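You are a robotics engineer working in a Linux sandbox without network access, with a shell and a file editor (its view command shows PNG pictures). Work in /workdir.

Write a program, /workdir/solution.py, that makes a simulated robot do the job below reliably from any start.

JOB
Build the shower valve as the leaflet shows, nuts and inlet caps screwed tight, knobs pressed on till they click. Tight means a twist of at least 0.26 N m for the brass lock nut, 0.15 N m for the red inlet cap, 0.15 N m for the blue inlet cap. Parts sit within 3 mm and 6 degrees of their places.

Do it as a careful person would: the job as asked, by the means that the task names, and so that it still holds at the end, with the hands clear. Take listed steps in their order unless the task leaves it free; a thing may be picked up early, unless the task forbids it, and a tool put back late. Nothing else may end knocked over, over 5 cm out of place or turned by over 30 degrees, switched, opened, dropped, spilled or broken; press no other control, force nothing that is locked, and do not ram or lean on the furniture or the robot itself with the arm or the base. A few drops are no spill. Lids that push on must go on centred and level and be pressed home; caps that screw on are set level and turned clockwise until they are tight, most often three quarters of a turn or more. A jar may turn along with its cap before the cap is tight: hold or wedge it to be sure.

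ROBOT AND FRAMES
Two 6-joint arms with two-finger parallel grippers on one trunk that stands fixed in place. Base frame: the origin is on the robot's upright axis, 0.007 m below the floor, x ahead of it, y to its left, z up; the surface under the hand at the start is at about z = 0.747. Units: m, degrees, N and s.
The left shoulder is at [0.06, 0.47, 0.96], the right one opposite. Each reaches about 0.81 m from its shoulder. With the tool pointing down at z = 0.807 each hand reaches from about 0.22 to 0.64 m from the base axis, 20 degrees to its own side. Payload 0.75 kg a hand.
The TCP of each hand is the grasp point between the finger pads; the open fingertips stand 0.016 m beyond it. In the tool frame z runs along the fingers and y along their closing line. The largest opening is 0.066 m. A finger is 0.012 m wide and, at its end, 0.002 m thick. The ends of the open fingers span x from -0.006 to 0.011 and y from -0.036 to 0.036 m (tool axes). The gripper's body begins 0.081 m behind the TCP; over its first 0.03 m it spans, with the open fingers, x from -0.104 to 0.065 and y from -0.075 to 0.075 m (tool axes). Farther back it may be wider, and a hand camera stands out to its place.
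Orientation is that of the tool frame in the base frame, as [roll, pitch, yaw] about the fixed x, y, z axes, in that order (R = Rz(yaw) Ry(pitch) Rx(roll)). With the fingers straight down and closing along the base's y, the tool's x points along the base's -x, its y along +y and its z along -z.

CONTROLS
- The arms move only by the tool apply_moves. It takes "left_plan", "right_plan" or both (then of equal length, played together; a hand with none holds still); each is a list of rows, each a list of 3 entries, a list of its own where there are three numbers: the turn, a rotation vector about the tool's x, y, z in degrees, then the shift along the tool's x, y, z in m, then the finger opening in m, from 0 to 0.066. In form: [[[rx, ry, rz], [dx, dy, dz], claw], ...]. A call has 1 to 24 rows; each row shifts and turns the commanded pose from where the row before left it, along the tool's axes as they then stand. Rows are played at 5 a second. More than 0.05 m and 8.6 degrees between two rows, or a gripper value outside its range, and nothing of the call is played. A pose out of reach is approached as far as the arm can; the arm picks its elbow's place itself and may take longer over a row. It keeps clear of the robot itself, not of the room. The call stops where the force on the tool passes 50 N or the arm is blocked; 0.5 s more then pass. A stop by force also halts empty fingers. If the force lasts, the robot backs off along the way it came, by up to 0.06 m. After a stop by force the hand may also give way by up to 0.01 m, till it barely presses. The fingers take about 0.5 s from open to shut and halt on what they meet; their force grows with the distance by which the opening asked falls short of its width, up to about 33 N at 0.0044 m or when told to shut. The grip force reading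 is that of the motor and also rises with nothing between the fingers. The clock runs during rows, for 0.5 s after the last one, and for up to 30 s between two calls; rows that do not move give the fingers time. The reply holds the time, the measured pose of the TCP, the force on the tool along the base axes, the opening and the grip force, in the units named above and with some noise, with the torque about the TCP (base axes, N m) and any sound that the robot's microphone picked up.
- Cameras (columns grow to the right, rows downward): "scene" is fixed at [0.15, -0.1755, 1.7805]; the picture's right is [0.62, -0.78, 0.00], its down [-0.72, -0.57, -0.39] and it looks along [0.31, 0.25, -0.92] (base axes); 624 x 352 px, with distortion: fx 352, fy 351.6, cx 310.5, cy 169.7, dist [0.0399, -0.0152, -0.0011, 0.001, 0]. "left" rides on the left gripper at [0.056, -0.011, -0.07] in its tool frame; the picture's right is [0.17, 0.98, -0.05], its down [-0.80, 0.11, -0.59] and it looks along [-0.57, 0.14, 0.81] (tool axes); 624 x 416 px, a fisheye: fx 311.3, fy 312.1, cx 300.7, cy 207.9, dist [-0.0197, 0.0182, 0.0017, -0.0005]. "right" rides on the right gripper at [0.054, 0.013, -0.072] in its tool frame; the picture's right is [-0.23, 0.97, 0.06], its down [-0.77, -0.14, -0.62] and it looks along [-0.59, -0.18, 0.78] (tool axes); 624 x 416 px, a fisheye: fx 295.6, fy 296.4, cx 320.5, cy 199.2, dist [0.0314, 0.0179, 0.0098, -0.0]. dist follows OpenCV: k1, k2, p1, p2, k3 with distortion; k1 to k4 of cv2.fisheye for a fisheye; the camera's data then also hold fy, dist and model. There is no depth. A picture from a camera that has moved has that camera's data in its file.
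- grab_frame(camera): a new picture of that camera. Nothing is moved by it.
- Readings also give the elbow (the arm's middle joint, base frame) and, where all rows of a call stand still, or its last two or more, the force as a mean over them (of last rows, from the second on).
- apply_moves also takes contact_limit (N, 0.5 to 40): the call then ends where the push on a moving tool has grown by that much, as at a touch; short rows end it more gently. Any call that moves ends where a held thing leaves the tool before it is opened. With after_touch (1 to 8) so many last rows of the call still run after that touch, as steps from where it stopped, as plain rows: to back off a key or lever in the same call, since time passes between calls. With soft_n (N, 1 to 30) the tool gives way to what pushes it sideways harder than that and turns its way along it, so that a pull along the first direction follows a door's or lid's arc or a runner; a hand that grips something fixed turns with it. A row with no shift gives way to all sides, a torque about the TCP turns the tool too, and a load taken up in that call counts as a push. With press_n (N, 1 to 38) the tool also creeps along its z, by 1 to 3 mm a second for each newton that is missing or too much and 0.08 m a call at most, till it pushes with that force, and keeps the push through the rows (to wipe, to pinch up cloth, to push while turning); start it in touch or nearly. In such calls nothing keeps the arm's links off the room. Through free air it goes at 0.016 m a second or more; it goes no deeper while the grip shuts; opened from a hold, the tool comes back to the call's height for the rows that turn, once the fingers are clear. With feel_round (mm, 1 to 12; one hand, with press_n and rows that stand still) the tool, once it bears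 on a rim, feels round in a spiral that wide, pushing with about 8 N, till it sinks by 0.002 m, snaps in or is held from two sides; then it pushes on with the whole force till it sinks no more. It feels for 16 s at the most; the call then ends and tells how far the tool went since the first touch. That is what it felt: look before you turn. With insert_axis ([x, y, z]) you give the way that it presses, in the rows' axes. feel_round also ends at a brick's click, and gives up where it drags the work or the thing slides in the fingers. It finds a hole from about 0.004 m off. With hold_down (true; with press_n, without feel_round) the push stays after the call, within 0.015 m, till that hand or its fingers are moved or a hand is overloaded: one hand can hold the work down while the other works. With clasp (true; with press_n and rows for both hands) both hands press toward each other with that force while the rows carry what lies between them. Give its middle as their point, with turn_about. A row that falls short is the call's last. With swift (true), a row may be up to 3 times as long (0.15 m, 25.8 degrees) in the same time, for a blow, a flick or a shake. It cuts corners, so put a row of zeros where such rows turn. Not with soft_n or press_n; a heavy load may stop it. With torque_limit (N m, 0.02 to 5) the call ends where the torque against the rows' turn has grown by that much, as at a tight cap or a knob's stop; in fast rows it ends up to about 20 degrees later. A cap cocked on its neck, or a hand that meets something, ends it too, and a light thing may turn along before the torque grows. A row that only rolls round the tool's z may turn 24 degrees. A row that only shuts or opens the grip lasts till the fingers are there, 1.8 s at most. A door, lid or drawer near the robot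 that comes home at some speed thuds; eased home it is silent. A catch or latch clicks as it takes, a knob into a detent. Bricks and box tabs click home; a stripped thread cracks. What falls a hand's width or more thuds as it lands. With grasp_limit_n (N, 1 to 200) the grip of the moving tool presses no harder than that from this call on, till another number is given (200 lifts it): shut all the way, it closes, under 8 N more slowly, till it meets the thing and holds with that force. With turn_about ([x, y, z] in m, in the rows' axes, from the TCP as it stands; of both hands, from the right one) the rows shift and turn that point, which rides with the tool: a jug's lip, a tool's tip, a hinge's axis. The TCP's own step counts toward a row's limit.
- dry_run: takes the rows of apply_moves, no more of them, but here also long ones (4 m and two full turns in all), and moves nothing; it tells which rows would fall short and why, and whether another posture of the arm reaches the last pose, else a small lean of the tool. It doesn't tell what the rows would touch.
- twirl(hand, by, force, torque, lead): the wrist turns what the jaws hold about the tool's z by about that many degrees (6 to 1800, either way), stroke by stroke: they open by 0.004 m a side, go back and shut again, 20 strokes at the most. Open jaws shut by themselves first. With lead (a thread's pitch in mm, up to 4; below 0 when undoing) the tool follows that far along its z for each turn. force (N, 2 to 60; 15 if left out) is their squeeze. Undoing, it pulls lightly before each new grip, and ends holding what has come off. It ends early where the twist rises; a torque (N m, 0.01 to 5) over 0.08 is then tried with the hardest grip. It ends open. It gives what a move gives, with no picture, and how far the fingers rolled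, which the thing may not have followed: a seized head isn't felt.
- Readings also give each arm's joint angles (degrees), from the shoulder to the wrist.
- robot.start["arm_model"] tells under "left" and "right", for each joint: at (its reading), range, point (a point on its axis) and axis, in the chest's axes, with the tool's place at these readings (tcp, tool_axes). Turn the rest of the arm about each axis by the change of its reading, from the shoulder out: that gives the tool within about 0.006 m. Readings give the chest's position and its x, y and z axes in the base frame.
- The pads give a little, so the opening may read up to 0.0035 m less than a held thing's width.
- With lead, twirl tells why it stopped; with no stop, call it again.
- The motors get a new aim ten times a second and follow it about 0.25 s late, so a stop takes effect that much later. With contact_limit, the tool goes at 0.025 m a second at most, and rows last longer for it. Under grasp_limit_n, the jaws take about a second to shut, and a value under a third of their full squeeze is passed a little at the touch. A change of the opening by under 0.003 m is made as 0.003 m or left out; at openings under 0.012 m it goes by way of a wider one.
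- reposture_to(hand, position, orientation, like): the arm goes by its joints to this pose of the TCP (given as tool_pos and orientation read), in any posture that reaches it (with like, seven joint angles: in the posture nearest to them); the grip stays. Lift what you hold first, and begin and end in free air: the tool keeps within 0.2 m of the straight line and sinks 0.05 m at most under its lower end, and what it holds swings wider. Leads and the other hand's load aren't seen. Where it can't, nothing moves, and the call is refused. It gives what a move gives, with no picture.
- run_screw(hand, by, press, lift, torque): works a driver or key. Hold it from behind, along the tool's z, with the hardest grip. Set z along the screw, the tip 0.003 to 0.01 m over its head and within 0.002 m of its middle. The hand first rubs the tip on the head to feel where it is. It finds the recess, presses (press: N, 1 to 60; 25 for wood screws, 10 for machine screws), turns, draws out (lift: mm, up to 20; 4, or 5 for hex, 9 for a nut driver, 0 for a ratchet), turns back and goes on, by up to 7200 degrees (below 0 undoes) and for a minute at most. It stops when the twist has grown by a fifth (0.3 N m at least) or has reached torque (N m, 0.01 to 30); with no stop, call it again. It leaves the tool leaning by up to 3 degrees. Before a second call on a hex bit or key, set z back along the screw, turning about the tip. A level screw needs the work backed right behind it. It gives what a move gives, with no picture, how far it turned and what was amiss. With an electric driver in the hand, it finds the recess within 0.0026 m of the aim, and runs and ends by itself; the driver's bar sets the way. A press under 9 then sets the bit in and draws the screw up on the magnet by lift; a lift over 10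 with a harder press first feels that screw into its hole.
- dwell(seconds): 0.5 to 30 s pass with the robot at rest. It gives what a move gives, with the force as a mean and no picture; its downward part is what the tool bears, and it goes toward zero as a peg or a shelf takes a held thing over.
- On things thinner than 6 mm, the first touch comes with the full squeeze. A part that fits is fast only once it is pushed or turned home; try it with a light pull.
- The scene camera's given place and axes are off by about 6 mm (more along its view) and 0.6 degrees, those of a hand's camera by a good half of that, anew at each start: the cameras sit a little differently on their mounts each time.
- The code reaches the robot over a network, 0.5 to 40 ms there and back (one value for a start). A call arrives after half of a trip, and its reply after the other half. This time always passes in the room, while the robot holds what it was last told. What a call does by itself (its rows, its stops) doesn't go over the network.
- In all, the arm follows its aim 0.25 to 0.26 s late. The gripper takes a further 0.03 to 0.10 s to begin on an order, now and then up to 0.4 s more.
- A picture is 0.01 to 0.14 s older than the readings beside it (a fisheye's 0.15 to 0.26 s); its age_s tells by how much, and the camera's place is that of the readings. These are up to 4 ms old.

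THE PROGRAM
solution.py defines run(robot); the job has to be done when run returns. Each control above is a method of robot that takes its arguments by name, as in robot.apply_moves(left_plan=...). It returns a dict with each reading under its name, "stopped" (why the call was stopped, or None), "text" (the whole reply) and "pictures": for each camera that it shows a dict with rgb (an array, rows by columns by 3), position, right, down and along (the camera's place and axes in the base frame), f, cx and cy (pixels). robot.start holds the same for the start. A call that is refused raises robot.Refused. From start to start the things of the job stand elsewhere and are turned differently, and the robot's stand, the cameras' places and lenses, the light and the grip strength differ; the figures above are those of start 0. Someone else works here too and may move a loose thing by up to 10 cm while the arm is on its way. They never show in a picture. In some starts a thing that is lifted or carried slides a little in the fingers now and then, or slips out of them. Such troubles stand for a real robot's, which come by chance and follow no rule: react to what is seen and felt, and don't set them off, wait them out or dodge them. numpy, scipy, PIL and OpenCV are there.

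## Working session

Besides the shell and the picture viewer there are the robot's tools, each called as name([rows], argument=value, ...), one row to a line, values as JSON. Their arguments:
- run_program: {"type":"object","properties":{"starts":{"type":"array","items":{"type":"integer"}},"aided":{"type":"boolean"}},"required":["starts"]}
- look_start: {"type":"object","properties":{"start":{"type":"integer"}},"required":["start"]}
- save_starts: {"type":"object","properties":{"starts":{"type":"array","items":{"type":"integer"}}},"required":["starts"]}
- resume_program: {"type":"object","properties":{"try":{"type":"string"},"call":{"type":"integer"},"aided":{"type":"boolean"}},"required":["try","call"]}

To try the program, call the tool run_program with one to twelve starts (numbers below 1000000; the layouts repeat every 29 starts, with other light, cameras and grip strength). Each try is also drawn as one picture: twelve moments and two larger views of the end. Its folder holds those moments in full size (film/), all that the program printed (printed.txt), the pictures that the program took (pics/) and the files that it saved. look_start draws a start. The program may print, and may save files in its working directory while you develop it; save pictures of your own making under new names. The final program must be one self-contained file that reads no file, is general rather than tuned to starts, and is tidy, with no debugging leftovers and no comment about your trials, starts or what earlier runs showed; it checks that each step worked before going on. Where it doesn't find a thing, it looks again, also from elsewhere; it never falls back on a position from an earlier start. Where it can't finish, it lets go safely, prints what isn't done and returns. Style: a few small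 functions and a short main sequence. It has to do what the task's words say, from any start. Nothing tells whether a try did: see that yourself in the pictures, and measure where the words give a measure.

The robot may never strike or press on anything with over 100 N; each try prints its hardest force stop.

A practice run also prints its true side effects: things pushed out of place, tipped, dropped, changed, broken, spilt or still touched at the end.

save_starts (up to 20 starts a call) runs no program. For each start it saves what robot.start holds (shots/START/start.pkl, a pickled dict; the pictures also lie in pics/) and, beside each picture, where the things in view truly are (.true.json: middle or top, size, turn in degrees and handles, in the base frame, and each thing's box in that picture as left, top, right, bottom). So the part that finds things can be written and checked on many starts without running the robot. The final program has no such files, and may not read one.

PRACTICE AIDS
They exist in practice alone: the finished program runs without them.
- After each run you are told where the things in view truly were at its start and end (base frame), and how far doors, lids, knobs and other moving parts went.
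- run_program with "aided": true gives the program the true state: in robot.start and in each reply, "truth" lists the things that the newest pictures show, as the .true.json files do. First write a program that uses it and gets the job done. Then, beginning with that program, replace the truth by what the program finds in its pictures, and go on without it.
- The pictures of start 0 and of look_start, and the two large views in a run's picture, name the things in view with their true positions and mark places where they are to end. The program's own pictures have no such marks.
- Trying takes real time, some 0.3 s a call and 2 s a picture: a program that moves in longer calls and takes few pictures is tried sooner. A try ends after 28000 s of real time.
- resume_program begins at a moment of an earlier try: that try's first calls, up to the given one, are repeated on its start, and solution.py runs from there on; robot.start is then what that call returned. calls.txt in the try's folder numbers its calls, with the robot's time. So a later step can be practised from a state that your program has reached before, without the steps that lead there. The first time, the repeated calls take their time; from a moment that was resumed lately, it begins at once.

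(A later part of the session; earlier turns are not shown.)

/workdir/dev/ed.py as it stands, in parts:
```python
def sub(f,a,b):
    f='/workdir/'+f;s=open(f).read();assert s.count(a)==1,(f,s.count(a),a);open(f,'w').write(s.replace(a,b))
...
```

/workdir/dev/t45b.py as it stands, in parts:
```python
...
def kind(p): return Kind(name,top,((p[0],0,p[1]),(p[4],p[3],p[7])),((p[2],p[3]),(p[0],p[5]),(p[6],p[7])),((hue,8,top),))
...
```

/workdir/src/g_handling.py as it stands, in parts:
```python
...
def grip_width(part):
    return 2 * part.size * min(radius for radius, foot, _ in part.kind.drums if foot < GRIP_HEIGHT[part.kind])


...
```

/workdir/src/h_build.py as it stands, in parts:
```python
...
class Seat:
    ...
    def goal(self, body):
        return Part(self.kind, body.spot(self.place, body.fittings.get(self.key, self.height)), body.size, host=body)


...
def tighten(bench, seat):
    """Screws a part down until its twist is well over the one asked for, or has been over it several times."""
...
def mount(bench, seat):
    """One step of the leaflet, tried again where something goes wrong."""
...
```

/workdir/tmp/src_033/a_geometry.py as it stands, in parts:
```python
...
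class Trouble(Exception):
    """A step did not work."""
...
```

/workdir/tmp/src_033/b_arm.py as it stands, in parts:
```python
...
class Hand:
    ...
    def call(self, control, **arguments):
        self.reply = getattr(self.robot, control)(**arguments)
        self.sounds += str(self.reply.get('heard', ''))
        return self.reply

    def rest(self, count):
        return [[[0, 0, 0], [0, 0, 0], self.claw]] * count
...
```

```bash
cd /workdir; cat src/f_*.py src/g_*.py
```

```text
# ---------------------------------------------------------------- the bench

KIT = {'left': {STRAINER: 2, RED_CAP: 1, BLUE_CAP: 1, FLOW: 2, THERMOSTAT: 1, NUT: 3, STOP_RING: 1},
       'right': {SLEEVE: 3, TRIM_RING: 3, FLOW_KNOB: 2, HEAT_KNOB: 1}}
STANDING = [np.eye(3)]
PROPPED = [turn(UP * yaw * DEG) @ turn(Y * 17 * DEG) for yaw in range(0, 360, 45)]
FALLEN = [turn(UP * yaw * DEG) @ turn(Y * np.pi / 2) for yaw in range(0, 360, 12)] + [turn(Y * np.pi)]


class Bench:
    """The hands, the body and what is known of the parts and of the free places on the table."""

    def __init__(self, robot):
        self.hands = [Hand(robot, side) for side in SHOULDER]
        self.hand, self.body = self.hands[1], None
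        self.loose, self.missing, self.failed_grips = [], [], []
        self.places = grid(0.6, 0.015) + [0.5, 0, 0]
        self.plain = np.zeros(len(self.places))

    @property
    def table(self):
        return self.body.pose[2, 3]

    @property
    def roof(self):
        """A height above everything that stands on the table."""
        return self.table + max(85, *(slab[5] for slab in self.body.slabs)) * self.body.size + 20 * MM

    def clearance(self, points, *ignored):
        """How far the points, coming down from above, stay from all but the ignored parts and their seats."""
        def counts(centre):
            return all(length(centre[:2] - part.middle[:2]) > 5 * MM for part in ignored)

        points = points[points[:, 2] < self.roof]
        local = carry(inverse(self.body.pose), points) / self.body.size
        slabs = [slab for slab in self.body.slabs if counts(self.body.spot(slab[:2], 0)[:3, 3])]
        slabs = np.array([PLATE, BLOCK] + slabs).T[..., None]
        gaps = [np.maximum(beside(local, slabs), local[:, 2] - slabs[5]) * self.body.size]
        posts = np.array([post for part in self.loose if counts(part.middle) for post in part.posts])
        if len(posts):
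            gaps += [np.maximum(length(points[:, :2] - posts[:, None, :2]) - posts[:, 2:3], points[:, 2] - posts[:, 3:])]
        return np.concatenate(gaps).min(initial=0.1)

    def park(self):
        self.hand.travel(pointing([0.3, 0.9 * SHOULDER[self.hand.side][1], 1.0], 0), 0.95)

    def use(self, hand):
        """Makes this the working hand, with the other one out of its way."""
        if hand is not self.hand:
            self.park()
        self.hand = hand

    def nearest_hand(self, point):
        return min(self.hands, key=lambda hand: length(point - SHOULDER[hand.side]) - 0.12 * (hand is self.hand))

    def go(self, pose, load=np.zeros((0, 3))):
        """Takes the hand, with the points of its load, over everything else to the pose."""
        points = np.r_[hull(OPEN), load]
        self.hand.travel(pose, self.roof - min((points @ end[2, :3]).min() for end in (self.hand.pose, pose)))

    def look_at(self, point, distance, yaw=0, lean=0):
        """A picture of a point from above everything else."""
        hand = self.hand
        poses = [vantage(hand, point, distance, hand.bearing(point) + share * yaw * DEG, more * DEG)
                 for share in (1, 0.5, 0) for more in sorted(range(-30, 55, 5), key=lambda more: abs(more - lean))]
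        poses = [nudged(pose, UP * max(0, self.roof - carry(pose, hull(OPEN))[:, 2].min())) for pose in poses]
        self.go(next(filter(hand.reaches, poses), hand.pose))
        if hand.claw not in (0, OPEN):
            hand.grip(OPEN)
        return hand.look()

    def lookout(self, tool, point, load=np.zeros((0, 3))):
        """The lowest free pose above a tool pose, and one beside it from which the camera faces the point."""
        points, camera = np.r_[hull(OPEN), load], tool @ self.hand.mount
        ray = camera[:3, :3] @ [0, -0.3, 1]
        for rise in np.arange(0.02, 0.2, 0.01):
            way = point - camera[:3, 3] - UP * rise
            aside = way - ray * way[2] / min(ray[2], -0.3)
            above, aside = nudged(tool, UP * rise), aside * [1, 1, 0]
            poses = [above] + list(itertools.takewhile(self.hand.reaches, line(above, nudged(above, aside))))
            if min(self.clearance(carry(pose, np.r_[points, hull(0)])) for pose in poses) > 13 * MM:
                break
        return above, poses[-1]

    def refit_body(self, view):
        """Corrects the body's pose by a view; tells whether the body is about where it was."""
        def fit(edges, yaw, reach):
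            guess = frame(at=pivot) @ frame(turn(UP * yaw * DEG)) @ frame(at=-pivot) @ level
            reaches = [each for each in (16, 12, 9, 7, 5, 4, 3, 2, 1.5) if each <= reach]
            pose, share, _ = fit_edges([view], guess, edges, reaches, [2 * MM] * 3 + [0.1 * DEG] * 2 + [1 * DEG])
            return share - abs(gap(pose, level)) @ [3, 3, 15, 0, 0, 0.6], pose

        level, pivot = nudged(self.body.pose, 0, swing(self.body.pose[:3, 2], UP)), view.tool[:3, 3]
        starts = [(0, 5)] + [(yaw, 16) for yaw in (0, -4, 4, -8, 8, -12)]
        merit, pose = fit(self.body.edges, *starts[0])
        if merit < 0.62:
            merit, pose = max((fit(self.body.all_edges, *start) for start in starts), key=lambda pair: pair[0])
        if merit > 0.3:
            self.body.pose = pose
        return merit > 0.3

    def seek_body(self):
        """Looks for the body anew, wherever it was moved to; tells whether it is found."""
        for yaw, lean in ((0, 10), (30, 20), (-30, 20)):
            view = self.look_at(self.body.pose[:3, 3], 0.33, yaw, lean)
            pose, share, _ = find_body(view, self.body, 0.15, np.arange(0, 360, 6) * DEG)
            if share > 0.5:
                self.body.pose = nudged(pose, 0, swing(pose[:3, 2], UP))
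                return True
        return False

    def scan(self, points, yaw=0):
        """Pictures of these points of the table."""
        views = [self.look_at(np.r_[point[:2], self.table], 0.28, yaw) for point in points]
        for view in views:
            self.plain = np.maximum(self.plain, view.plain_round(self.places + UP * self.table))
        return views

    def scan_side(self, yaw=0):
        """Pictures of the working hand's side of the table."""
        x, side = self.body.pose[0, 3], np.sign(SHOULDER[self.hand.side][1])
        return self.scan([(max(x + ahead, 0.24), side * aside) for ahead, aside in (
            (0.16, 0.04), (0.17, 0.23), (0.17, 0.43), (0.02, 0.42), (0.02, 0.21), (-0.13, 0.16), (-0.13, 0.38))], yaw)

    def spot_parts(self, views, wanted, rests):
        """Notes the best sightings of the wanted kinds, up to the wanted number of each."""
        found = []
        for kind in wanted:
            guesses = [part for view in views for part in sightings(view, kind, rests, self.body)
                       if part.score > 0.45 and not self.body.hides([part.middle], part.middle + UP)[0]]
            found += [confirmed(part, views, self.body) for part in distinct(guesses, self.loose)[:10]]
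        found = distinct([part for part in found if part.score > 0.5], self.loose)
        self.loose[:0] = [part for kind, count in wanted.items() for part in [p for p in found if p.kind == kind][:count]]

    def examine(self, part):
        """The part as it shows from near by, in whichever way it rests there."""
        self.use(self.nearest_hand(part.middle))
        views = [self.look_at(part.middle, 0.2)]
        best = best_rest(part, views, self.body)
        if best.score < 0.72 or tilt(best.pose) > 5 * DEG:
            end_on = (np.arctan2(best.pose[1, 2], best.pose[0, 2]) - self.hand.bearing(part.middle)) / DEG % 180
            yaws = (end_on, end_on - 180) if abs(best.pose[2, 2]) < 0.5 else (60, -60)
            best = best_rest(part, views + [self.look_at(part.middle, 0.21, yaw, 25) for yaw in yaws], self.body)
        return best

    def searches(self, kind):
        """Looks farther and farther for a kind of part, pausing after each round."""
        yield
        for gone in [part for part in self.missing if part.kind == kind][::-1]:
            self.use(self.nearest_hand(gone.middle))
            heading = turn(UP * self.hand.bearing(gone.middle))
            views = self.scan(gone.middle + np.array([(-0.12, 0, 0), (-0.02, 0.08, 0), (-0.02, -0.08, 0)]) @ heading.T)
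            for rests in (STANDING, FALLEN):
                yield self.spot_parts(views, {kind: 2}, rests)
        for yaw, hand in itertools.product((25, -35), sorted(self.hands, key=lambda hand: kind not in KIT[hand.side])):
            self.use(hand)
            views = self.scan_side(yaw)
            for rests in (STANDING, FALLEN):
                yield self.spot_parts(views, {kind: 2}, rests)

    def locate(self, kind):
        """A loose part of this kind, as it shows just now; the one that was handled or found last comes first."""
        for _ in self.searches(kind):
            for part in [part for part in self.loose if part.kind == kind][:1]:
                seen = self.examine(part)
                self.loose.remove(part)
                if seen.score > 0.58:
                    self.loose.insert(0, seen)
                    return seen
                self.missing.append(part)
        raise Trouble(f'no {kind.name} is found')

    def survey(self):
        """Finds the body, calibrates both hands on it, and notes the parts and the free places between them."""
        sights = []
        for count, hand in enumerate(self.hands, 1):
            self.use(hand)
            self.body = self.body or first_sight(hand)
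            calibrate(self.body, hand, self.hands[:count], sights)
        for hand in self.hands[::-1]:
            self.use(hand)
            self.spot_parts(self.scan_side(), KIT[hand.side], STANDING)
        known = [part.middle for part in self.loose] + list(carry(self.body.pose, self.body.points * self.body.size))
        border = cv2.convexHull(np.float32(known)[:, :2].copy())
        inside = [cv2.pointPolygonTest(border, tuple(place[:2]), False) > 0 for place in self.places]
        self.places, self.plain = self.places[inside], self.plain[inside]

    def free_places(self, part, goal):
        """Some places with room to set a part down on its way to the goal."""
        room, found = np.hypot(part.kind.radius, part.kind.height / 3) * part.size + 6 * MM, []
        places = self.places[self.plain > room] + UP * (self.table + 3 * MM)
        for place in sorted(places, key=lambda place: length(place - part.middle) + 1.5 * length(place - goal.middle)):
            if self.clearance(place[None], part) > room + 10 * MM and all(length(place - old) > 0.04 for old in found):
                found.append(place)
        return found[:10]


def best_rest(part, views, body):
    """The best fit to the views of a part that rests near its place, on any of its faces."""
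    def judged(guess):
        fit = replace(guess, host=body).fitted(views, (8, 6, 4, 3, 2, 2), 6 * MM, 8 * DEG)
        scores = [fit.fitted([view], (3, 2, 1.5), 1 * MM, 1 * DEG).likeness(view)[0] for view in views]
        return replace(fit, score=np.mean(scores) - 0.03 * np.sum(tilt(fit.pose) > np.array([5, 120]) * DEG))

    ground = np.r_[part.middle[:2], body.pose[2, 3] + 5 * MM]
    guesses = [part] + [part.resting(rest, ground) for rest in STANDING + PROPPED + FALLEN]
    guesses = [guess.best_shift(views[0], views[0].camera, grid(20 * MM, 1 * MM)) for guess in guesses]
    best = ranked(map(judged, guesses[:2] + ranked(guesses[2:])[:13]))[0]
    reversed_ends = best.pose @ frame(turn(Y * np.pi), UP * best.kind.height * best.size)
    return ranked([best, judged(best), judged(replace(best, pose=reversed_ends))])[0]


# ---------------------------------------------------------------- handling

GRIP_HEIGHT = {STRAINER: 33, RED_CAP: 11, BLUE_CAP: 11, FLOW: 46, THERMOSTAT: 46, NUT: 7.5, STOP_RING: 5, SLEEVE: 29,
               TRIM_RING: 4, FLOW_KNOB: 11, HEAT_KNOB: 14}
LEANS = np.array(sorted(range(-176, 181, 4), key=abs)) * DEG


@dataclass(frozen=True)
class Grip:
    """How the fingers hold a part: turned round its axis, and leaning against it."""
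    yaw: float
    lean: float

    def tool(self, part):
        place = frame(turn(swing(UP, part.pose[:3, 2])), part.at(GRIP_HEIGHT[part.kind]))
        pose = place @ pointing(np.zeros(3), self.yaw, self.lean)
        contact = np.array([np.clip(3 - 8 * pose[2, 0], 0, 7), 0, 13]) * MM
        return pose @ frame(at=-contact)


def grip_width(part):
    return 2 * part.size * min(radius for radius, foot, _ in part.kind.drums if foot < GRIP_HEIGHT[part.kind])


def grip_opening(part):
    return round(min(OPEN, grip_width(part) + 12 * MM), 3)


def grip_cost(bench, hand, part, grip, *ignored):
    """What speaks against a grip: being out of reach, near the joints' ends or other things, or having failed."""
    pose = grip.tool(part)
    if pose[2, 2] > -0.42 or abs(pose[2, 1]) > 0.4:
        return np.inf
    margins = hand.margins(pose) / [15, 18, 27, 15, 22, 15]
    if margins.min() < 0 or hand.margins(nudged(pose, UP * 0.03)).min() < -2:
        return np.inf
    shape = hull(grip_opening(part))
    points = carry(pose, shape)
    if (points[:, 2] - 0.15 * (FINGERTIP - shape[:, 2])).min() < min(part.skin[:, 2].min() - 4 * MM, bench.table):
        return np.inf
    joints = joints_for(hand.side, pose)
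    room = bench.clearance(points, part, *ignored)
    failures = sum(length(gap(pose, failed) * np.repeat([30, 1.5], 3)) < 1 for failed in bench.failed_grips)
    return (np.sum(np.maximum(0, 1 - margins) ** 2) + 0.1 * abs(joints[[3, 5]]).sum() + 3 * abs(pose[2, 1])
            + 3 * max(0, 1 - room / (12 * MM)) ** 2 + 2 * (room < 3.5 * MM) + failures)


@dataclass
class Leg:
    """One carry of a part: to where, by which hand, and with which grips it is taken and set down."""
    cost: float = np.inf
    goal: Part = None
    hand: Hand = None
    taking: Grip = None
    setting: Grip = None


def first_leg(bench, part, goal):
    """The start of the best way to a goal, if need be by stops that stand the part up or pass it to the other hand."""
    @cache
    def best_grip(hand, at, lean):
        grips = [Grip(hand.bearing(at.middle) + yaw * DEG, lean) for yaw in range(-180, 180, 10)]
        return min(((grip_cost(bench, hand, at, grip, part), grip) for grip in grips), key=lambda pair: pair[0])

    @cache
    def leg(start, end):
        best = Leg()
        for lean, hand in itertools.product(LEANS, bench.hands):
            slants = [abs(abs(lean) - tilt(at.pose)) for at in (start, end)]
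            cost = sum(slants) + 0.3 * (hand is not bench.hand)
            if max(slants) < 66 * DEG and cost < best.cost and cost + best_grip(hand, start, lean)[0] < best.cost:
                (first, taking), (last, setting) = (best_grip(hand, at, lean) for at in (start, end))
                best = min(best, Leg(cost + first + last, end, hand, taking, setting), key=lambda way: way.cost)
        return best

    def total(way):
        return sum(leg(*pair).cost + 2 for pair in itertools.pairwise(way))

    ways = [(part, goal)]
    if total(ways[0]) > 6:
        places = bench.free_places(part, goal)
        stands = [part.resting(np.eye(3), place) for place in places]
        ways += [(part, stand, goal) for stand in stands]
        if tilt(part.pose) > 45 * DEG and min(map(total, ways)) > 11:
            ways += [(part, part.resting(rest, place), stand, goal)
                     for place, stand in zip(places, stands) for rest in FALLEN[:-1:7]]
    way = min(ways, key=total)
    if total(way) == np.inf:
        raise Trouble(f'the {part.kind.name} cannot be reached')
    return leg(*way[:2])


def approach(bench, part, grip):
    """Takes the open hand to just above a part on the table, and returns the part as it shows from there."""
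    above, aside = bench.lookout(grip.tool(part), part.middle)
    bench.go(aside)
    seen = part.refound(bench.hand.look(), 1 * DEG if tilt(part.pose) < 5 * DEG else 3 * DEG)
    if seen.score < 0.45:
        raise Trouble(f'the {part.kind.name} is no longer there')
    bench.hand.claw = grip_opening(part)
    bench.hand.settle(nudged(above, seen.middle - part.middle), 2 * MM, 2)
    return seen


def pick(bench, part, grip):
    """Picks a part up."""
    hand, seen = bench.hand, approach(bench, part, grip)
    above, tool = hand.pose, grip.tool(seen)
    hand.settle(tool)
    hand.grip(0)
    if not 0.5 * grip_width(part) < hand.reading('width') < 2 * part.kind.radius * part.size + 3 * MM:
        bench.failed_grips.append(tool)
        raise Trouble(f'the fingers have missed the {part.kind.name}')
    held = inverse(hand.pose) @ seen.pose
    held = nudged(held, 0, swing(held[:3, 2], held[:3, 2] * [1, 0, 1]))
    load = Load(bench, seen, grip, nudged(held, -Y * held[1, 3]))
    bench.loose.remove(part)
    hand.glide(above, step=0.01)
    load.inspect()
    return load


class Load:
    """A part in the working hand: where it was taken from, and its pose in the tool frame."""

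    def __init__(self, bench, origin, grip, held):
        self.bench, self.hand, self.origin, self.grip, self.held = bench, bench.hand, origin, grip, held

    @property
    def part(self):
        return replace(self.origin, pose=self.hand.pose @ self.held, host=None)

    @property
    def points(self):
        return replace(self.origin, pose=self.held).skin

    def over(self, goal):
        return self.part.middle[2] - goal.middle[2]

    def tool_for(self, goal, rise):
        """The tool pose that holds the part so high over a goal."""
        tool = self.grip.tool(goal)
        tool = nudged(tool, 0, swing((tool @ self.held)[:3, 2], goal.pose[:3, 2]))
        return nudged(tool, goal.pose[:3, 3] + UP * rise - (tool @ self.held)[:3, 3])

    def check(self):
        if self.hand.reading('width') < 3 * MM:
            self.bench.loose.insert(0, self.part)
            raise Trouble(f'the {self.origin.kind.name} has slipped out of the fingers')

    def inspect(self):
        """Looks how the part sits in the fingers, where it may have slid or swung; returns the rest of the picture."""
        view = self.hand.look()
        self.check()
        pads = frame(at=UP * FINGERTIP)
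        poses = [view.tool @ pads @ frame(turn(Y * swung * DEG)) @ inverse(pads) @ self.held @ frame(at=UP * slid * MM)
                 for swung in range(-21, 22, 7) for slid in range(-20, 13, 4)]
        seen = replace(self.part, pose=view.tool @ self.held).refound(view, 3 * DEG, poses, 4 * MM)
        if seen.score > 0.45:
            self.held = inverse(view.tool) @ seen.pose
        view.blank(seen.skin)
        return view

    def carry_to(self, goal, grip):
        """Takes the part to where the camera faces its goal, and looks."""
        self.grip = grip
        above, aside = self.bench.lookout(self.tool_for(goal, 0), goal.middle, self.points)
        self.bench.go(aside, self.points)
        view = self.inspect()
        self.hand.glide(above)
        return view

    def lower(self, goal, force, stir=0):
        """Lowers the part step by step; where it sticks, stirs it and pushes harder, up to the force or a click.

        Returns how far over the goal it has stayed.
        """
        push, self.hand.sounds = 0, ''
        while push <= force and self.over(goal) > -4 * MM and 'snap' not in self.hand.sounds:
            before = self.over(goal)
            pose = self.tool_for(goal, before - 5 * MM)
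            radius = min(stir, 1 * MM + push * 0.15 * MM) * (push > 0 and before > 3 * MM)
            circle = [nudged(pose, radius * turn(UP * angle * DEG)[:, 0]) for angle in range(0, 361, 45) if radius]
            self.hand.move(*circle, pose, push=push, step=4 * MM, pause=2)
            self.check()
            if self.hand.reading('wrist_force')[2] > 40 or self.hand.reply['stopped']:
                break
            gain = before - self.over(goal)
            push = push + 5 if gain < 1.5 * MM else max(0, push - 5) if gain > 5 * MM else push
        short = self.over(goal)
        self.hand.relax()
        return short

    def release(self):
        """Opens the fingers, lifts them clear and returns the part as it was left."""
        part = self.part
        self.bench.loose.insert(0, part)
        self.hand.grip(grip_opening(part))
        self.hand.glide(nudged(self.hand.pose, UP * (part.skin[:, 2].max() + 0.03 - self.hand.pose[2, 3])), step=0.01)
        return part

    def set_down(self, goal, grip):
        self.carry_to(goal, grip)
        self.hand.settle(self.tool_for(goal, 14 * MM), 2 * MM)
        self.lower(replace(goal, pose=nudged(goal.pose, -UP * 6 * MM)), 0)
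        self.release()
```

```bash
cd /workdir; cat src/h_*.py src/z_*.py; cat dev/smoke.py dev/build.sh dev/full.py dev/wrap.py
```

```text
# ---------------------------------------------------------------- the valve

@dataclass(frozen=True)
class Seat:
    """Where a part belongs: the heights of its foot (mm) on entering and at rest, and what makes it fast."""
    kind: Kind
    place: tuple
    entry: float
    height: float
    force: float
    twist: float = 0
    clicks: bool = False

    @property
    def key(self):
        return self.kind, self.place

    def goal(self, body):
        return Part(self.kind, body.spot(self.place, body.fittings.get(self.key, self.height)), body.size, host=body)


LEAFLET = ([Seat(STRAINER, place, INLET_TOP, 13.5, 10) for place in INLETS]
           + [Seat(kind, place, 52.5, 36, 10, twist=0.15) for kind, place in zip((RED_CAP, BLUE_CAP), INLETS)]
           + [Seat(kind, place, BORE_TOP, 19, 25) for kind, place in zip((FLOW, THERMOSTAT, FLOW), BORES)]
           + [Seat(NUT, place, 80, 51.5, 10, twist=0.26) for place in BORES]
           + [Seat(STOP_RING, BORES[1], 92, 62.4, 20)]
           + [Seat(SLEEVE, place, 72, 34.4, 20) for place in BORES]
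           + [Seat(TRIM_RING, place, 78, 56, 20) for place in BORES]
           + [Seat(kind, place, 92, 79.5, 20, clicks=True)
              for kind, place in zip((FLOW_KNOB, HEAT_KNOB, FLOW_KNOB), BORES)])
PITCH, THREAD, SNUG = 1.5, 5, 0.15


def insert(bench, load, seat, grip):
    """Sets a held part on its seat and pushes it home; tells whether it went home."""
    if not bench.refit_body(load.carry_to(seat.goal(bench.body), grip)):
        if not bench.seek_body():
            return False
        bench.refit_body(load.carry_to(seat.goal(bench.body), grip))
    rise = (seat.entry + 6 - seat.height) * bench.body.size
    for extra in (0, 8, 8):
        load.hand.settle(load.tool_for(seat.goal(bench.body), rise + extra * MM), 2 * MM, 2)
        bench.refit_body(load.inspect())
        goal = seat.goal(bench.body)
        load.hand.settle(load.tool_for(goal, rise - 2 * MM))
        if load.lower(goal, seat.force, 3.5 * MM) < 4.5 * MM or 'snap' in load.hand.sounds:
            return True
    return False


def face_seat(bench, seat, grip):
    """A close view of a seat, with the body found in it, and a free pose above the seat."""
    for _ in range(2):
        goal = seat.goal(bench.body)
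        above, aside = bench.lookout(grip.tool(goal), goal.middle)
        bench.hand.claw = OPEN
        bench.go(aside)
        view = bench.hand.look()
        if bench.refit_body(view) or not bench.seek_body():
            break
    return view, nudged(above, seat.goal(bench.body).middle - goal.middle)


def sits_right(bench, seat, grip):
    """Whether the part shows on its seat: close up, or else from both sides."""
    def shows(view):
        goal = seat.goal(bench.body)
        seen, ray = goal.refound(view, 2 * DEG), unit(goal.middle - view.camera[:3, 3])
        miss = seen.middle - goal.middle
        return seen.score > 0.42 and length(miss - 0.7 * ray * (miss @ ray)) < 3.5 * MM

    def side_view(yaw):
        view = bench.look_at(seat.goal(bench.body).middle, 0.19, yaw, -10)
        bench.refit_body(view)
        return view

    return shows(face_seat(bench, seat, grip)[0]) or all(shows(side_view(yaw)) for yaw in (50, -50))


def press(bench, seat, grip):
    """Presses on a knob's top with the fingertips until it clicks."""
    hand, knob = bench.hand, seat.goal(bench.body)
    tool = grip.tool(knob)
    tip = np.array([np.clip(3.5 - 40 * tool[2, 0], *FINGER[0, :2]) * MM, 0, FINGERTIP])
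    tool = nudged(tool, knob.at(knob.kind.height) - carry(tool, tip))
    hand.claw = 0.014
    bench.go(nudged(tool, UP * 0.02))
    hand.settle(nudged(tool, UP * 0.009))
    Load(bench, knob, grip, inverse(tool) @ knob.pose).lower(knob, 35)
    hand.glide(nudged(tool, UP * 0.02), step=0.01)
    if 'snap' not in hand.sounds:
        raise Trouble(f'the {seat.kind.name} does not click')


def stroke(bench, hand, part, lean):
    """The longest clockwise run of grips round a part, five degrees apart, that leave the arm room to work."""
    def roomy(grip):
        return (hand.margins(grip.tool(part)) > [0, 5, 10, 0, 0, 0]).all() and grip_cost(bench, hand, part, grip) < 3.2

    grips = [Grip(hand.bearing(part.middle) + yaw * DEG, lean) for yaw in range(150, -151, -5)]
    return max((list(run) for free, run in itertools.groupby(grips, roomy) if free), key=len, default=[])


def best_stroke(bench, seat):
    """The hand and the grips with which a part is best turned."""
    part = replace(seat.goal(bench.body), pose=bench.body.spot(seat.place, seat.height - THREAD / 2))
    strokes = {(hand, lean): stroke(bench, hand, part, lean * DEG) for hand in bench.hands for lean in range(0, 56, 5)}
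    ways = [way for way, grips in strokes.items() if grips]
    if not ways:
        raise Trouble(f'there is no room to turn the {seat.kind.name}')
    hand, lean = max(ways, key=lambda way: min(len(strokes[way]), 24) + 2 * (way[0] is bench.hand) - way[1] / 4)
    return hand, strokes[hand, lean]


class Wrench:
    """A hand whose open fingers have come down round a part that screws on."""

    def __init__(self, bench, seat):
        self.bench, self.seat, (self.hand, self.grips) = bench, seat, best_stroke(bench, seat)
        self.at = self.middle = len(self.grips) // 2
        bench.use(self.hand)
        _, above = face_seat(bench, seat, self.grips[self.at])
        self.hand.claw = grip_opening(self.part)
        for pose in (above, self.tool(self.at)):
            self.hand.settle(pose, 2 * MM, 2)

    @property
    def part(self):
        return self.seat.goal(self.bench.body)

    @property
    def way_home(self):
        return (SHOULDER[self.hand.side] - self.part.middle) * [1, 1, 0]

    def tool(self, index):
        return self.grips[index].tool(self.part)

    def swing_to(self, index, **options):
        way, self.at = range(self.at, index, 1 if index > self.at else -1), index
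        self.hand.move(*map(self.tool, [*way[1:], index]), **options)

    def follow_body(self):
        if not self.bench.refit_body(self.hand.look()):
            raise Trouble('the valve body has shifted')

    def draw_body(self):
        """Slides the body a little toward the arm."""
        self.hand.grip(0)
        self.hand.move(nudged(self.tool(self.at), 0.03 * unit(self.way_home)), push=2, step=3 * MM)
        self.hand.let_go()
        self.bench.seek_body()

    def advance(self, steps, push):
        """Turns the held part on and returns the twist, less what the friction of a slanting wrist may add."""
        if self.hand.reading('width') < 0.6 * grip_width(self.part):
            raise Trouble(f'the fingers are off the {self.seat.kind.name}')
        heights, seat = self.bench.body.fittings, self.seat
        heights[seat.key] = max(seat.height - THREAD, heights[seat.key] - PITCH * steps / 72)
        self.swing_to(self.at + steps, push=push, pause=2)
        grip = self.grips[self.at]
        slant = np.sin(grip.lean) * np.sin(grip.yaw - self.hand.bearing(self.part.middle))
        return self.hand.reading('moment')[2] - 0.3 * abs(slant)

    def twists(self):
        """Turns on and on, by short strokes and small steps once the part is snug, and tells each step's twist."""
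        snug = False
        for _ in range(0, 400, min(len(self.grips), 20)):
            self.swing_to(max(0, self.middle - 3) * snug)
            self.follow_body()
            self.hand.settle(self.tool(self.at))
            self.hand.grip(0)
            last, twists = len(self.grips) - 1, [0]
            while self.at < last:
                twists.append(self.advance(1, 6) if snug else self.advance(min(2, last - self.at), 3))
                yield twists[-1]
                if twists[-1] > SNUG:
                    snug, last = True, min(last, self.at + 4)
                    self.follow_body()
            snug = max(twists) > SNUG
            self.hand.relax()
            self.hand.grip(grip_opening(self.part))


def tighten(bench, seat):
    """Screws a part down until its twist is well over the one asked for, or has been over it several times."""
    wrench, proof = Wrench(bench, seat), 0
    for _ in range(2):
        if len(wrench.grips) < 10 and length(wrench.way_home) > 0.64:
            wrench.draw_body()
            wrench = Wrench(bench, seat)
    for twist in wrench.twists():
        proof += np.interp(twist - seat.twist, [0, 0.06, 0.21], [0, 0.1, 1])
        if proof >= 1:
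            wrench.hand.let_go()
            face_seat(bench, seat, wrench.grips[wrench.middle])
            return
    raise Trouble(f'the {seat.kind.name} does not get tight')


def place(bench, seat):
    """Brings a part one leg nearer to its seat; once it sits there, it counts as one of the body's fittings."""
    goal = seat.goal(bench.body)
    part = bench.locate(seat.kind)
    leg = first_leg(bench, part, goal)
    bench.use(leg.hand)
    load = pick(bench, part, leg.taking)
    if leg.goal is not goal:
        return load.set_down(leg.goal, leg.setting)
    if not insert(bench, load, seat, leg.setting):
        bench.failed_grips.append(leg.setting.tool(goal))
        load.set_down(load.origin, leg.taking)
        raise Trouble(f'the {seat.kind.name} does not go home')
    part = load.release()
    if not sits_right(bench, seat, leg.setting):
        raise Trouble(f'the {seat.kind.name} does not sit right')
    if seat.clicks and 'snap' not in bench.hand.sounds:
        press(bench, seat, leg.setting)
    bench.loose.remove(part)
    bench.body.fittings[seat.key] = seat.height


def mount(bench, seat):
    """One step of the leaflet, tried again where something goes wrong."""
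    for _ in range(10):
        try:
            if seat.key not in bench.body.fittings:
                place(bench, seat)
            if seat.key in bench.body.fittings:
                return seat.twist and tighten(bench, seat)
        except Trouble as trouble:
            print(f'Trying again: {trouble}.')
            bench.hand.let_go()
            bench.seek_body()
    raise Trouble(f'the {seat.kind.name} is not fitted')


def run(robot):
    bench, undone = Bench(robot), list(LEAFLET)
    try:
        bench.survey()
        while undone:
            mount(bench, undone[0])
            undone.pop(0)
    except Trouble as trouble:
        print(f'Stopped: {trouble}. Not done:', ', '.join(seat.kind.name for seat in undone))
    bench.park()
"""smoke.py run starts...: the build sequence against a mock robot and mock vision"""
import wrap
from wrap import *
os.chdir('/workdir/tmp');LINES=[]
wrap.say=lambda *a,**k:LINES.append(' '.join(map(str,a)));wrap.dump=wrap.save=lambda *a:0
lib.aim_for=lambda side,j,s,p:j
class Mock:
    def __init__(s,B):
        s.p={h.side:forward(h.side,h.aim) for h in B.hands};s.w=dict(left=OPEN,right=OPEN);s.n=0
    def reply(s):
        r=dict(stopped=None,heard='snap' if 0.014 in s.w.values() else '')
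        for k,p in s.p.items(): r.update({k+'_tool_pos':p[:3,3],k+'_orientation':Rotation.from_matrix(p[:3,:3]).as_euler('xyz',degrees=True),k+'_width':s.w[k] or 0.04,k+'_wrist_force':[0,0,0],k+'_moment':[0,0,0.6*(s.n%50>30)]})
        return r
    def apply_moves(s,**k):
        s.n+=1
        for side in s.p:
            for a,d,c in k.get(side+'_plan',[]):
                assert length(np.array(a,float))<=8.6 and length(np.array(d,float))<=0.05 and 0<=c<=OPEN
                s.p[side]=s.p[side]@frame(turn(np.array(a)*DEG),d);s.w[side]=c
        return s.reply()
    def dwell(s,**k): return s.reply()
for n in sys.argv[2:]:
    run=f'{sys.argv[1]}_start{n}';_,B=pickle.load(open(f'/workdir/runs/{run}/state0.pks','rb'));M=Mock(B);B.body.fittings={};B.body.__dict__.pop("slabs",0)
    K={k.name:k for s in KIT.values() for k in s}
    for p in B.loose: p.kind=K[p.kind.name]
    pic=views(run,[4])[0].picture
    for h in B.hands: h.robot,h.reply=M,M.reply()
    Hand.look=lambda h:HandView(pic,h,h.joints,OPEN)
    Part.refound=lambda p,*a:replace(p,score=0.9);lib.best_rest=lambda p,*a:replace(p,score=0.9);Bench.refit_body=lambda *a:True;Bench.spot_parts=lambda *a:None;Bench.seek_body=lambda *a:True
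    LINES.clear()
    for seat in LEAFLET:
        try: lib.mount(B,seat)
        except Trouble as e: print('  ',e)
    print(n,M.n,' '.join(l.split()[1][0]+l.split()[3]+'/'+l.split()[5]+'S'*('STOP' in l) for l in LINES if l.startswith('  leg')),[l[9:] for l in LINES if l.startswith('  stroke')])
#!/bin/sh
cat /workdir/src/[a-z]_*.py > /workdir/solution.py && python -c "import ast;ast.parse(open('/workdir/solution.py').read())" && wc -l /workdir/solution.py
import sys
sys.path.insert(0,'/workdir/dev')
import wrap
def run(robot):
    wrap.full(robot)
"""development only: runs the real program with logging"""
import lib,traceback,functools,copy
from lib import *
U=np.array([MM,MM,MM,DEG,DEG,DEG])
exec(compile(open('/workdir/src/z_main.py').read(),'z_main','exec'),lib.__dict__)
def say(*a,end='\n'):
    with open('dev.txt','a') as f: print(*a,file=f,end=end)
def r1(x): return ','.join('%.1f'%v for v in np.atleast_1d(x))
def dump(name,e):
    with open(name+'.pks','ab') as f: pickle.dump(e,f)
def around(owner,name):
    def deco(w):
        old=getattr(owner,name)
        setattr(owner,name,lambda *a,**k:w(old,*a,**k))
    return deco
def call(s,n):
    if n.startswith('__'): raise AttributeError(n)
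    def f(**k):
        r=getattr(s.r,n)(**k);STATE['calls']+=1
        if n!='grab_frame': dump('moves',(STATE['calls'],n,k,{a:b for a,b in r.items() if a not in ('pictures','text','truth')}))
        if 'truth' in r: STATE['truth']=r['truth']
        if 'time' in r: STATE['time']=r['time']
        if n!='grab_frame' and (r.get('stopped') or r.get('heard')): say('   !#%d'%STATE['calls'],r.get('stopped') or '',r.get('heard') or '')
        return r
    return f
Rec.__getattr__=call
def look(self):
    v=lib._look(self);v.index=STATE['calls'];os.makedirs('seen',exist_ok=True);cv2.imwrite(f'seen/{v.index}.bmp',np.ascontiguousarray(v.picture['rgb']))
    dump('log',dict(picture={k:x for k,x in v.picture.items() if k!='rgb'},side=self.side,joints=v.joints,opening=v.opening,offsets=self.offsets,mount=self.mount,given_mount=self.given_mount,tag=sys._getframe(1).f_code.co_name,truth=STATE.get('truth'),call=STATE['calls']))
    return v
Hand.look=look
@around(Part,'refound')
def _(old,p,v,*a):
    q=old(p,v,*a);who=sys._getframe(2).f_code.co_name
    dump('fits',dict(call=v.index,who=who,guess=p,fit=q))
    say('  %s #%d'%(who[:4],v.index),r1((q.middle-p.middle)/MM),'t',r1(tilt(q.pose)/DEG),'s %.2f'%q.score,'w',r1(v.opening/MM));return q
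@around(lib,'fit_edges')
def _(old,*a):
    r=old(*a);STATE['share']=max(STATE.get('share',0),r[1]);return r
@around(Bench,'refit_body')
def _(old,B,v):
    b=B.body.pose;STATE['share']=0;ok=old(B,v);dump('bodies',dict(call=v.index,before=b,body=B.body))
    if STATE.get('watch'): say('[b%s]'%r1((gap(B.body.pose,b)/U)[[0,1,5]]) if ok else '[bFAIL]',end=' ')
    else: say('      body',r1((gap(B.body.pose,b)/U)[[0,1,2,5]]),'%.2f'%STATE['share'],'' if ok else 'FAILED')
    return ok
@around(Bench,'seek_body')
def _(old,B):
    b=B.body.pose;STATE['share']=0;ok=old(B);dump('bodies',dict(call=STATE['calls'],before=b,body=B.body))
    say('  seek #%d'%STATE['calls'],r1((gap(B.body.pose,b)/U)[[0,1,2,5]]),'%.2f'%STATE['share'],'' if ok else 'FAILED');return ok
@around(Bench,'examine')
def _(old,B,p):
    q=old(B,p);dump('fits',dict(call=STATE['calls'],who='examine',guess=p,fit=q))
    say('  exam #%d'%STATE['calls'],r1((q.middle-p.middle)/MM),'t',r1(tilt(q.pose)/DEG),'s %.2f'%q.score,'at',r1(q.middle[:2]/MM),'low',r1((q.skin[:,2].min()-B.table)/MM));return q
@around(Bench,'spot_parts')
def _(old,B,V,wanted,rests):
    n=len(B.loose);old(B,V,wanted,rests);say('  spot #%d'%STATE['calls'],len(rests),[(p.kind.name[:6],round(float(p.score),2)) for p in B.loose[:len(B.loose)-n]])
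@around(lib,'first_leg')
def _(old,B,p,goal):
    t=time.process_time();l=old(B,p,goal);h=l.hand;d=lambda x:length((x.middle-SHOULDER[h.side])[:2])
    say('  leg',h.side,'cost %.1f'%l.cost,'lean',round(l.taking.lean/DEG),'yaws',round((l.taking.yaw-h.bearing(p.middle))/DEG),round((l.setting.yaw-h.bearing(l.goal.middle))/DEG),'dist %.2f %.2f'%(d(p),d(l.goal)),'' if l.goal is goal else 'STOP '+r1(l.goal.middle/MM),'cpu %.1f'%(time.process_time()-t));return l
@around(Hand,'settle')
def _(old,h,pose,*a):
    ok=old(h,pose,*a)
    if not ok and not a and not STATE.get('watch'): say('      unsettled #%d'%STATE['calls'],r1(gap(h.pose,pose)[:3]/MM),'Fz',h.reading('wrist_force')[2])
    return ok
@around(Hand,'move')
def _(old,h,*a,**k):
    r=old(h,*a,**k)
    if STATE.get('watch') and k.get('push') is not None: say(STATE['watch'](h,a,k),end=' ')
    return r
@around(Load,'lower')
def _(old,l,goal,*a):
    STATE['watch']=lambda h,a,k:'%d:%s/%d'%(k['push'],r1((l.part.pose-goal.pose)[:3,3]/MM),h.reading('wrist_force')[2])
    say('  lower #%d'%STATE['calls'],end=' ')
    try: return old(l,goal,*a)
    finally: STATE['watch']=None;say()
@around(lib,'best_stroke')
def _(old,B,seat):
    h,g=old(B,seat);say('  stroke',h.side,5*len(g)-5,'lean',round(g[0].lean/DEG),'dist %.3f'%length((seat.goal(B.body).middle-SHOULDER[h.side])[:2]));return h,g
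@around(lib,'tighten')
def _(old,B,seat):
    STATE['watch']=lambda h,a,k:'%d:%.2f'%((np.arctan2(-h.pose[0,1],h.pose[1,1])-h.bearing(h.pose[:3,3]))/DEG%360,h.reading('moment')[2]) if k['push']!=2 else '|w%.1f f%d l%d|'%(h.reading('width')/MM,h.reading('wrist_force')[2],180-tilt(h.pose)/DEG)
    save(B,seat,'t')
    try: return old(B,seat)
    finally: STATE['watch']=None;say()
def save(B,seat,tag=''):
    Hand.__getstate__=lambda h:{k:v for k,v in h.__dict__.items() if k not in ('robot','reply')}
    i=LEAFLET.index(seat);pickle.dump((STATE['calls'],B),open(f'state{i}{tag}.pks','wb'))
    say('%d%s %s #%d t %d cpu %d'%(i,tag,seat.kind.name,STATE['calls'],STATE.get('time',0),time.process_time()))
@around(lib,'mount')
def _(old,B,seat):
    save(B,seat);return old(B,seat)
def both(*a): say('!!',*a);print(*a)
lib.print=both
def full(robot):
    try: lib.run(Rec(robot))
    except Exception as e: say('CRASH',repr(e),[(os.path.basename(f.filename),f.lineno) for f in traceback.extract_tb(e.__traceback__) if 'src' in f.filename]);print('CRASH',repr(e))
    import resource;say('end #%d t %d cpu %d mem %d'%(STATE['calls'],STATE['time'],time.process_time(),resource.getrusage(0).ru_maxrss/1024))
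def restore(robot,run,name):
    STATE['calls'],B=pickle.load(open(f'/workdir/runs/{run}_start{start_number()}/state{name}.pks','rb'));robot=Rec(robot)
    K={k.name:k for s in KIT.values() for k in s}
    for p in B.loose+B.missing: p.kind=K[p.kind.name]
    B.body.fittings={(K[k.name],p):z for (k,p),z in B.body.fittings.items()}
    for h in B.hands: h.robot,h.reply=robot,robot.start
    return B
```

```bash
cd /workdir/dev && sed -i "s/s.w\[k\] or 0.04/s.w[k] or s.held/; s/s.n=0$/s.n=0;s.held=0.02/" smoke.py && python - <<'EOF'
s=open('/workdir/dev/smoke.py').read()
s=s.replace("""        try: lib.mount(B,seat)
""","""        M.held=grip_width(seat.goal(B.body))-0.002
        if not any(p.kind==seat.kind for p in B.loose): B.body.fittings[seat.key]=seat.height;print('   skip',seat.kind.name);continue
        try: lib.mount(B,seat)
""")
open('/workdir/dev/smoke.py','w').write(s)
EOF
(timeout 500 python smoke.py 033 36 30 > ../tmp/s0.txt 2>&1 &  timeout 500 python smoke.py 033 54 34 > ../tmp/s1.txt 2>&1; wait); cut -c1-600 ../tmp/s[01].txt | uniq -c | head -40
```

```text
      1 36 629 l1.7/36 l0.8/16 l1.6/32 l0.8/16 l3.1/48 l1.9/40 l2.0/40 l4.8/56 l1.7/32 l1.0/20 l1.8/32 r2.7/40 r1.3/28 r1.3/32 r3.1/44 r1.4/24 r0.6/12 r1.8/40 r1.1/24 r0.6/16 ['left 80 lean 45 dist 0.677', 'left 120 lean 20 dist 0.616', 'right 20 lean 45 dist 0.701', 'right 20 lean 45 dist 0.701', 'right 20 lean 45 dist 0.701', 'right 70 lean 25 dist 0.653', 'right 110 lean 15 dist 0.610']
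      1 30 573 l1.7/36 l2.2/44 l1.7/32 l2.6/40 l1.1/28 l2.0/40 l1.9/40 l1.0/20 l1.0/24 l1.7/-32 l1.0/20 r1.1/28 r0.9/20 r1.8/36 r0.2/4 r1.0/20 r1.8/36 r0.2/4 r0.8/20 r1.8/36 ['right 300 lean 0 dist 0.566', 'right 110 lean 25 dist 0.629', 'right 300 lean 0 dist 0.569', 'right 110 lean 25 dist 0.626', 'left 35 lean 35 dist 0.676', 'left 35 lean 35 dist 0.676', 'left 35 lean 35 dist 0.676']
     10 Trying again: the lock nut does not get tight.
      1    the lock nut is not fitted
      1 54 20773 l1.2/24 l0.4/12 l1.2/24 l0.4/8 l1.9/40 l1.8/40 l0.9/24 l2.7/44 l1.2/24 l0.5/12 l1.2/24 r3.2/40 r1.5/28 r0.8/20 l3.3/40 r2.0/28 r1.0/20 r2.0/44 r1.4/32 r0.8/20 ['left 110 lean 40 dist 0.645', 'left 160 lean 5 dist 0.586', 'left 0 lean 40 dist 0.703', 'left 0 lean 40 dist 0.703', 'left 0 lean 40 dist 0.703', 'left 0 lean 40 dist 0.703', 'left 0 lean 40 dist 0.703', 'left 0 lean 40 dist 0.703', 'left 0 lean 40 dist 0.703', 'left 0 lean 40 dist 0.703', 'left 0 lean 40 dist 0.703', 'left 0 lean 40 dist 0.703', 'left 0 lean 40 dist 0.703', 'left 0 lean 40 dist 0.703', 'left 0 lean 40 dist 0
      1 34 580 l1.5/32 l2.2/40 l1.6/32 l2.5/40 l0.5/12 l2.2/40 l1.5/32 l0.5/12 l1.0/20 l1.7/32 l0.9/20 r1.1/24 r1.3/32 r3.0/44 r0.5/12 r1.5/24 r2.9/40 r0.4/12 r1.2/24 r3.1/40 ['right 140 lean 5 dist 0.591', 'right 90 lean 35 dist 0.655', 'left 110 lean 10 dist 0.603', 'left 100 lean 25 dist 0.636', 'left 40 lean 40 dist 0.676', 'left 40 lean 40 dist 0.676', 'left 40 lean 40 dist 0.676']
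```

```bash
cd /workdir/dev && cat ed.py && cat > e6.py <<'EOF'
from ed import *
sub('h_build', "for _ in range(0, 400, min(len(self.grips), 20)):", "for _ in range(0, 400, np.clip(len(self.grips), 8, 20)):")
sub('h_build', """            if seat.key in bench.body.fittings:
                return seat.twist and tighten(bench, seat)
""", """            if seat.key in bench.body.fittings:
                if seat.twist:
                    tighten(bench, seat)
                return
""")
sub('b_arm', """        self.reply = getattr(self.robot, control)(**arguments)
""", """        try:
            self.reply = getattr(self.robot, control)(**arguments)
        except self.robot.Refused as refusal:
            raise Trouble(f'a move is refused ({refusal})') from refusal
""")
EOF
python e6.py; sed -i "s/    if n.startswith('__'): raise AttributeError(n)/&\n    if n=='Refused': return s.r.Refused/" wrap.py; grep -n "Refused" wrap.py ../src/*.py; python -c "import wrap"; cat ../solution.py; df -h /workdir | tail -1; du -sh ../runs
```

```text
def sub(f,a,b):
    f='/workdir/'+f;s=open(f).read();assert s.count(a)==1,(f,s.count(a),a);open(f,'w').write(s.replace(a,b))
def between(f,a,b,new):
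    f='/workdir/'+f;s=open(f).read();i=s.index(a);j=s.index(b,i+1) if b else len(s);open(f,'w').write(s[:i]+new+s[j:])
wrap.py:18:    if n=='Refused': return s.r.Refused
import sys
sys.path.insert(0,'/workdir/dev')
import wrap
def run(robot):
    wrap.full(robot)
/dev/vda        252G  8.9G   73G  11% /
7.2G	../runsTraceback (most recent call last):
  File "/workdir/dev/e6.py", line 2, in <module>
    sub('h_build', "for _ in range(0, 400, min(len(self.grips), 20)):", "for _ in range(0, 400, np.clip(len(self.grips), 8, 20)):")
    ~~~^^^^^^^^^^^^^^^^^^^^^^^^^^^^^^^^^^^^^^^^^^^^^^^^^^^^^^^^^^^^^^^^^^^^^^^^^^^^^^^^^^^^^^^^^^^^^^^^^^^^^^^^^^^^^^^^^^^^^^^^^^^^
  File "/workdir/dev/ed.py", line 2, in sub
    f='/workdir/'+f;s=open(f).read();assert s.count(a)==1,(f,s.count(a),a);open(f,'w').write(s.replace(a,b))
                      ~~~~^^^
FileNotFoundError: [Errno 2] No such file or directory: '/workdir/h_build'
```

```bash
cd /workdir/dev && sed -i "s#sub('\([a-z_]*\)'#sub('src/\1.py'#" e6.py && python e6.py && grep -n "Refused" ../src/*.py && python -c "import wrap" && grep -n "class Rec" -A6 lib.py && timeout 300 python smoke.py 033 38 | cut -c1-400
```

```text
../src/b_arm.py:138:        except self.robot.Refused as refusal:
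10:class Rec:
11-    def __init__(s,robot): s.r=robot;s.start=robot.start;s.Refused=robot.Refused
12-    def __getattr__(s,n):
13-        def f(**k):
14-            r=getattr(s.r,n)(**k);STATE['calls']+=1
15-            if n!='grab_frame':
16-                with open('moves.pks','ab') as f: pickle.dump((STATE['calls'],n,k,{a:b for a,b in r.items() if a not in ('pictures','text','truth')}),f)
   skip flow cartridge
38 582 l1.0/24 l2.0/40 l1.3/24 l2.1/36 l0.7/16 l0.8/20 l0.3/8 l1.1/20 l2.2/40 l0.8/28 r0.0/0 r0.4/-8 r0.4/8 r0.2/0 r0.2/0 r0.4/4 r0.1/0 r0.1/0 r0.1/0 ['right 300 lean 0 dist 0.461', 'right 300 lean 0 dist 0.493', 'left 160 lean 5 dist 0.586', 'right 300 lean 0 dist 0.524', 'right 300 lean 0 dist 0.556']
```

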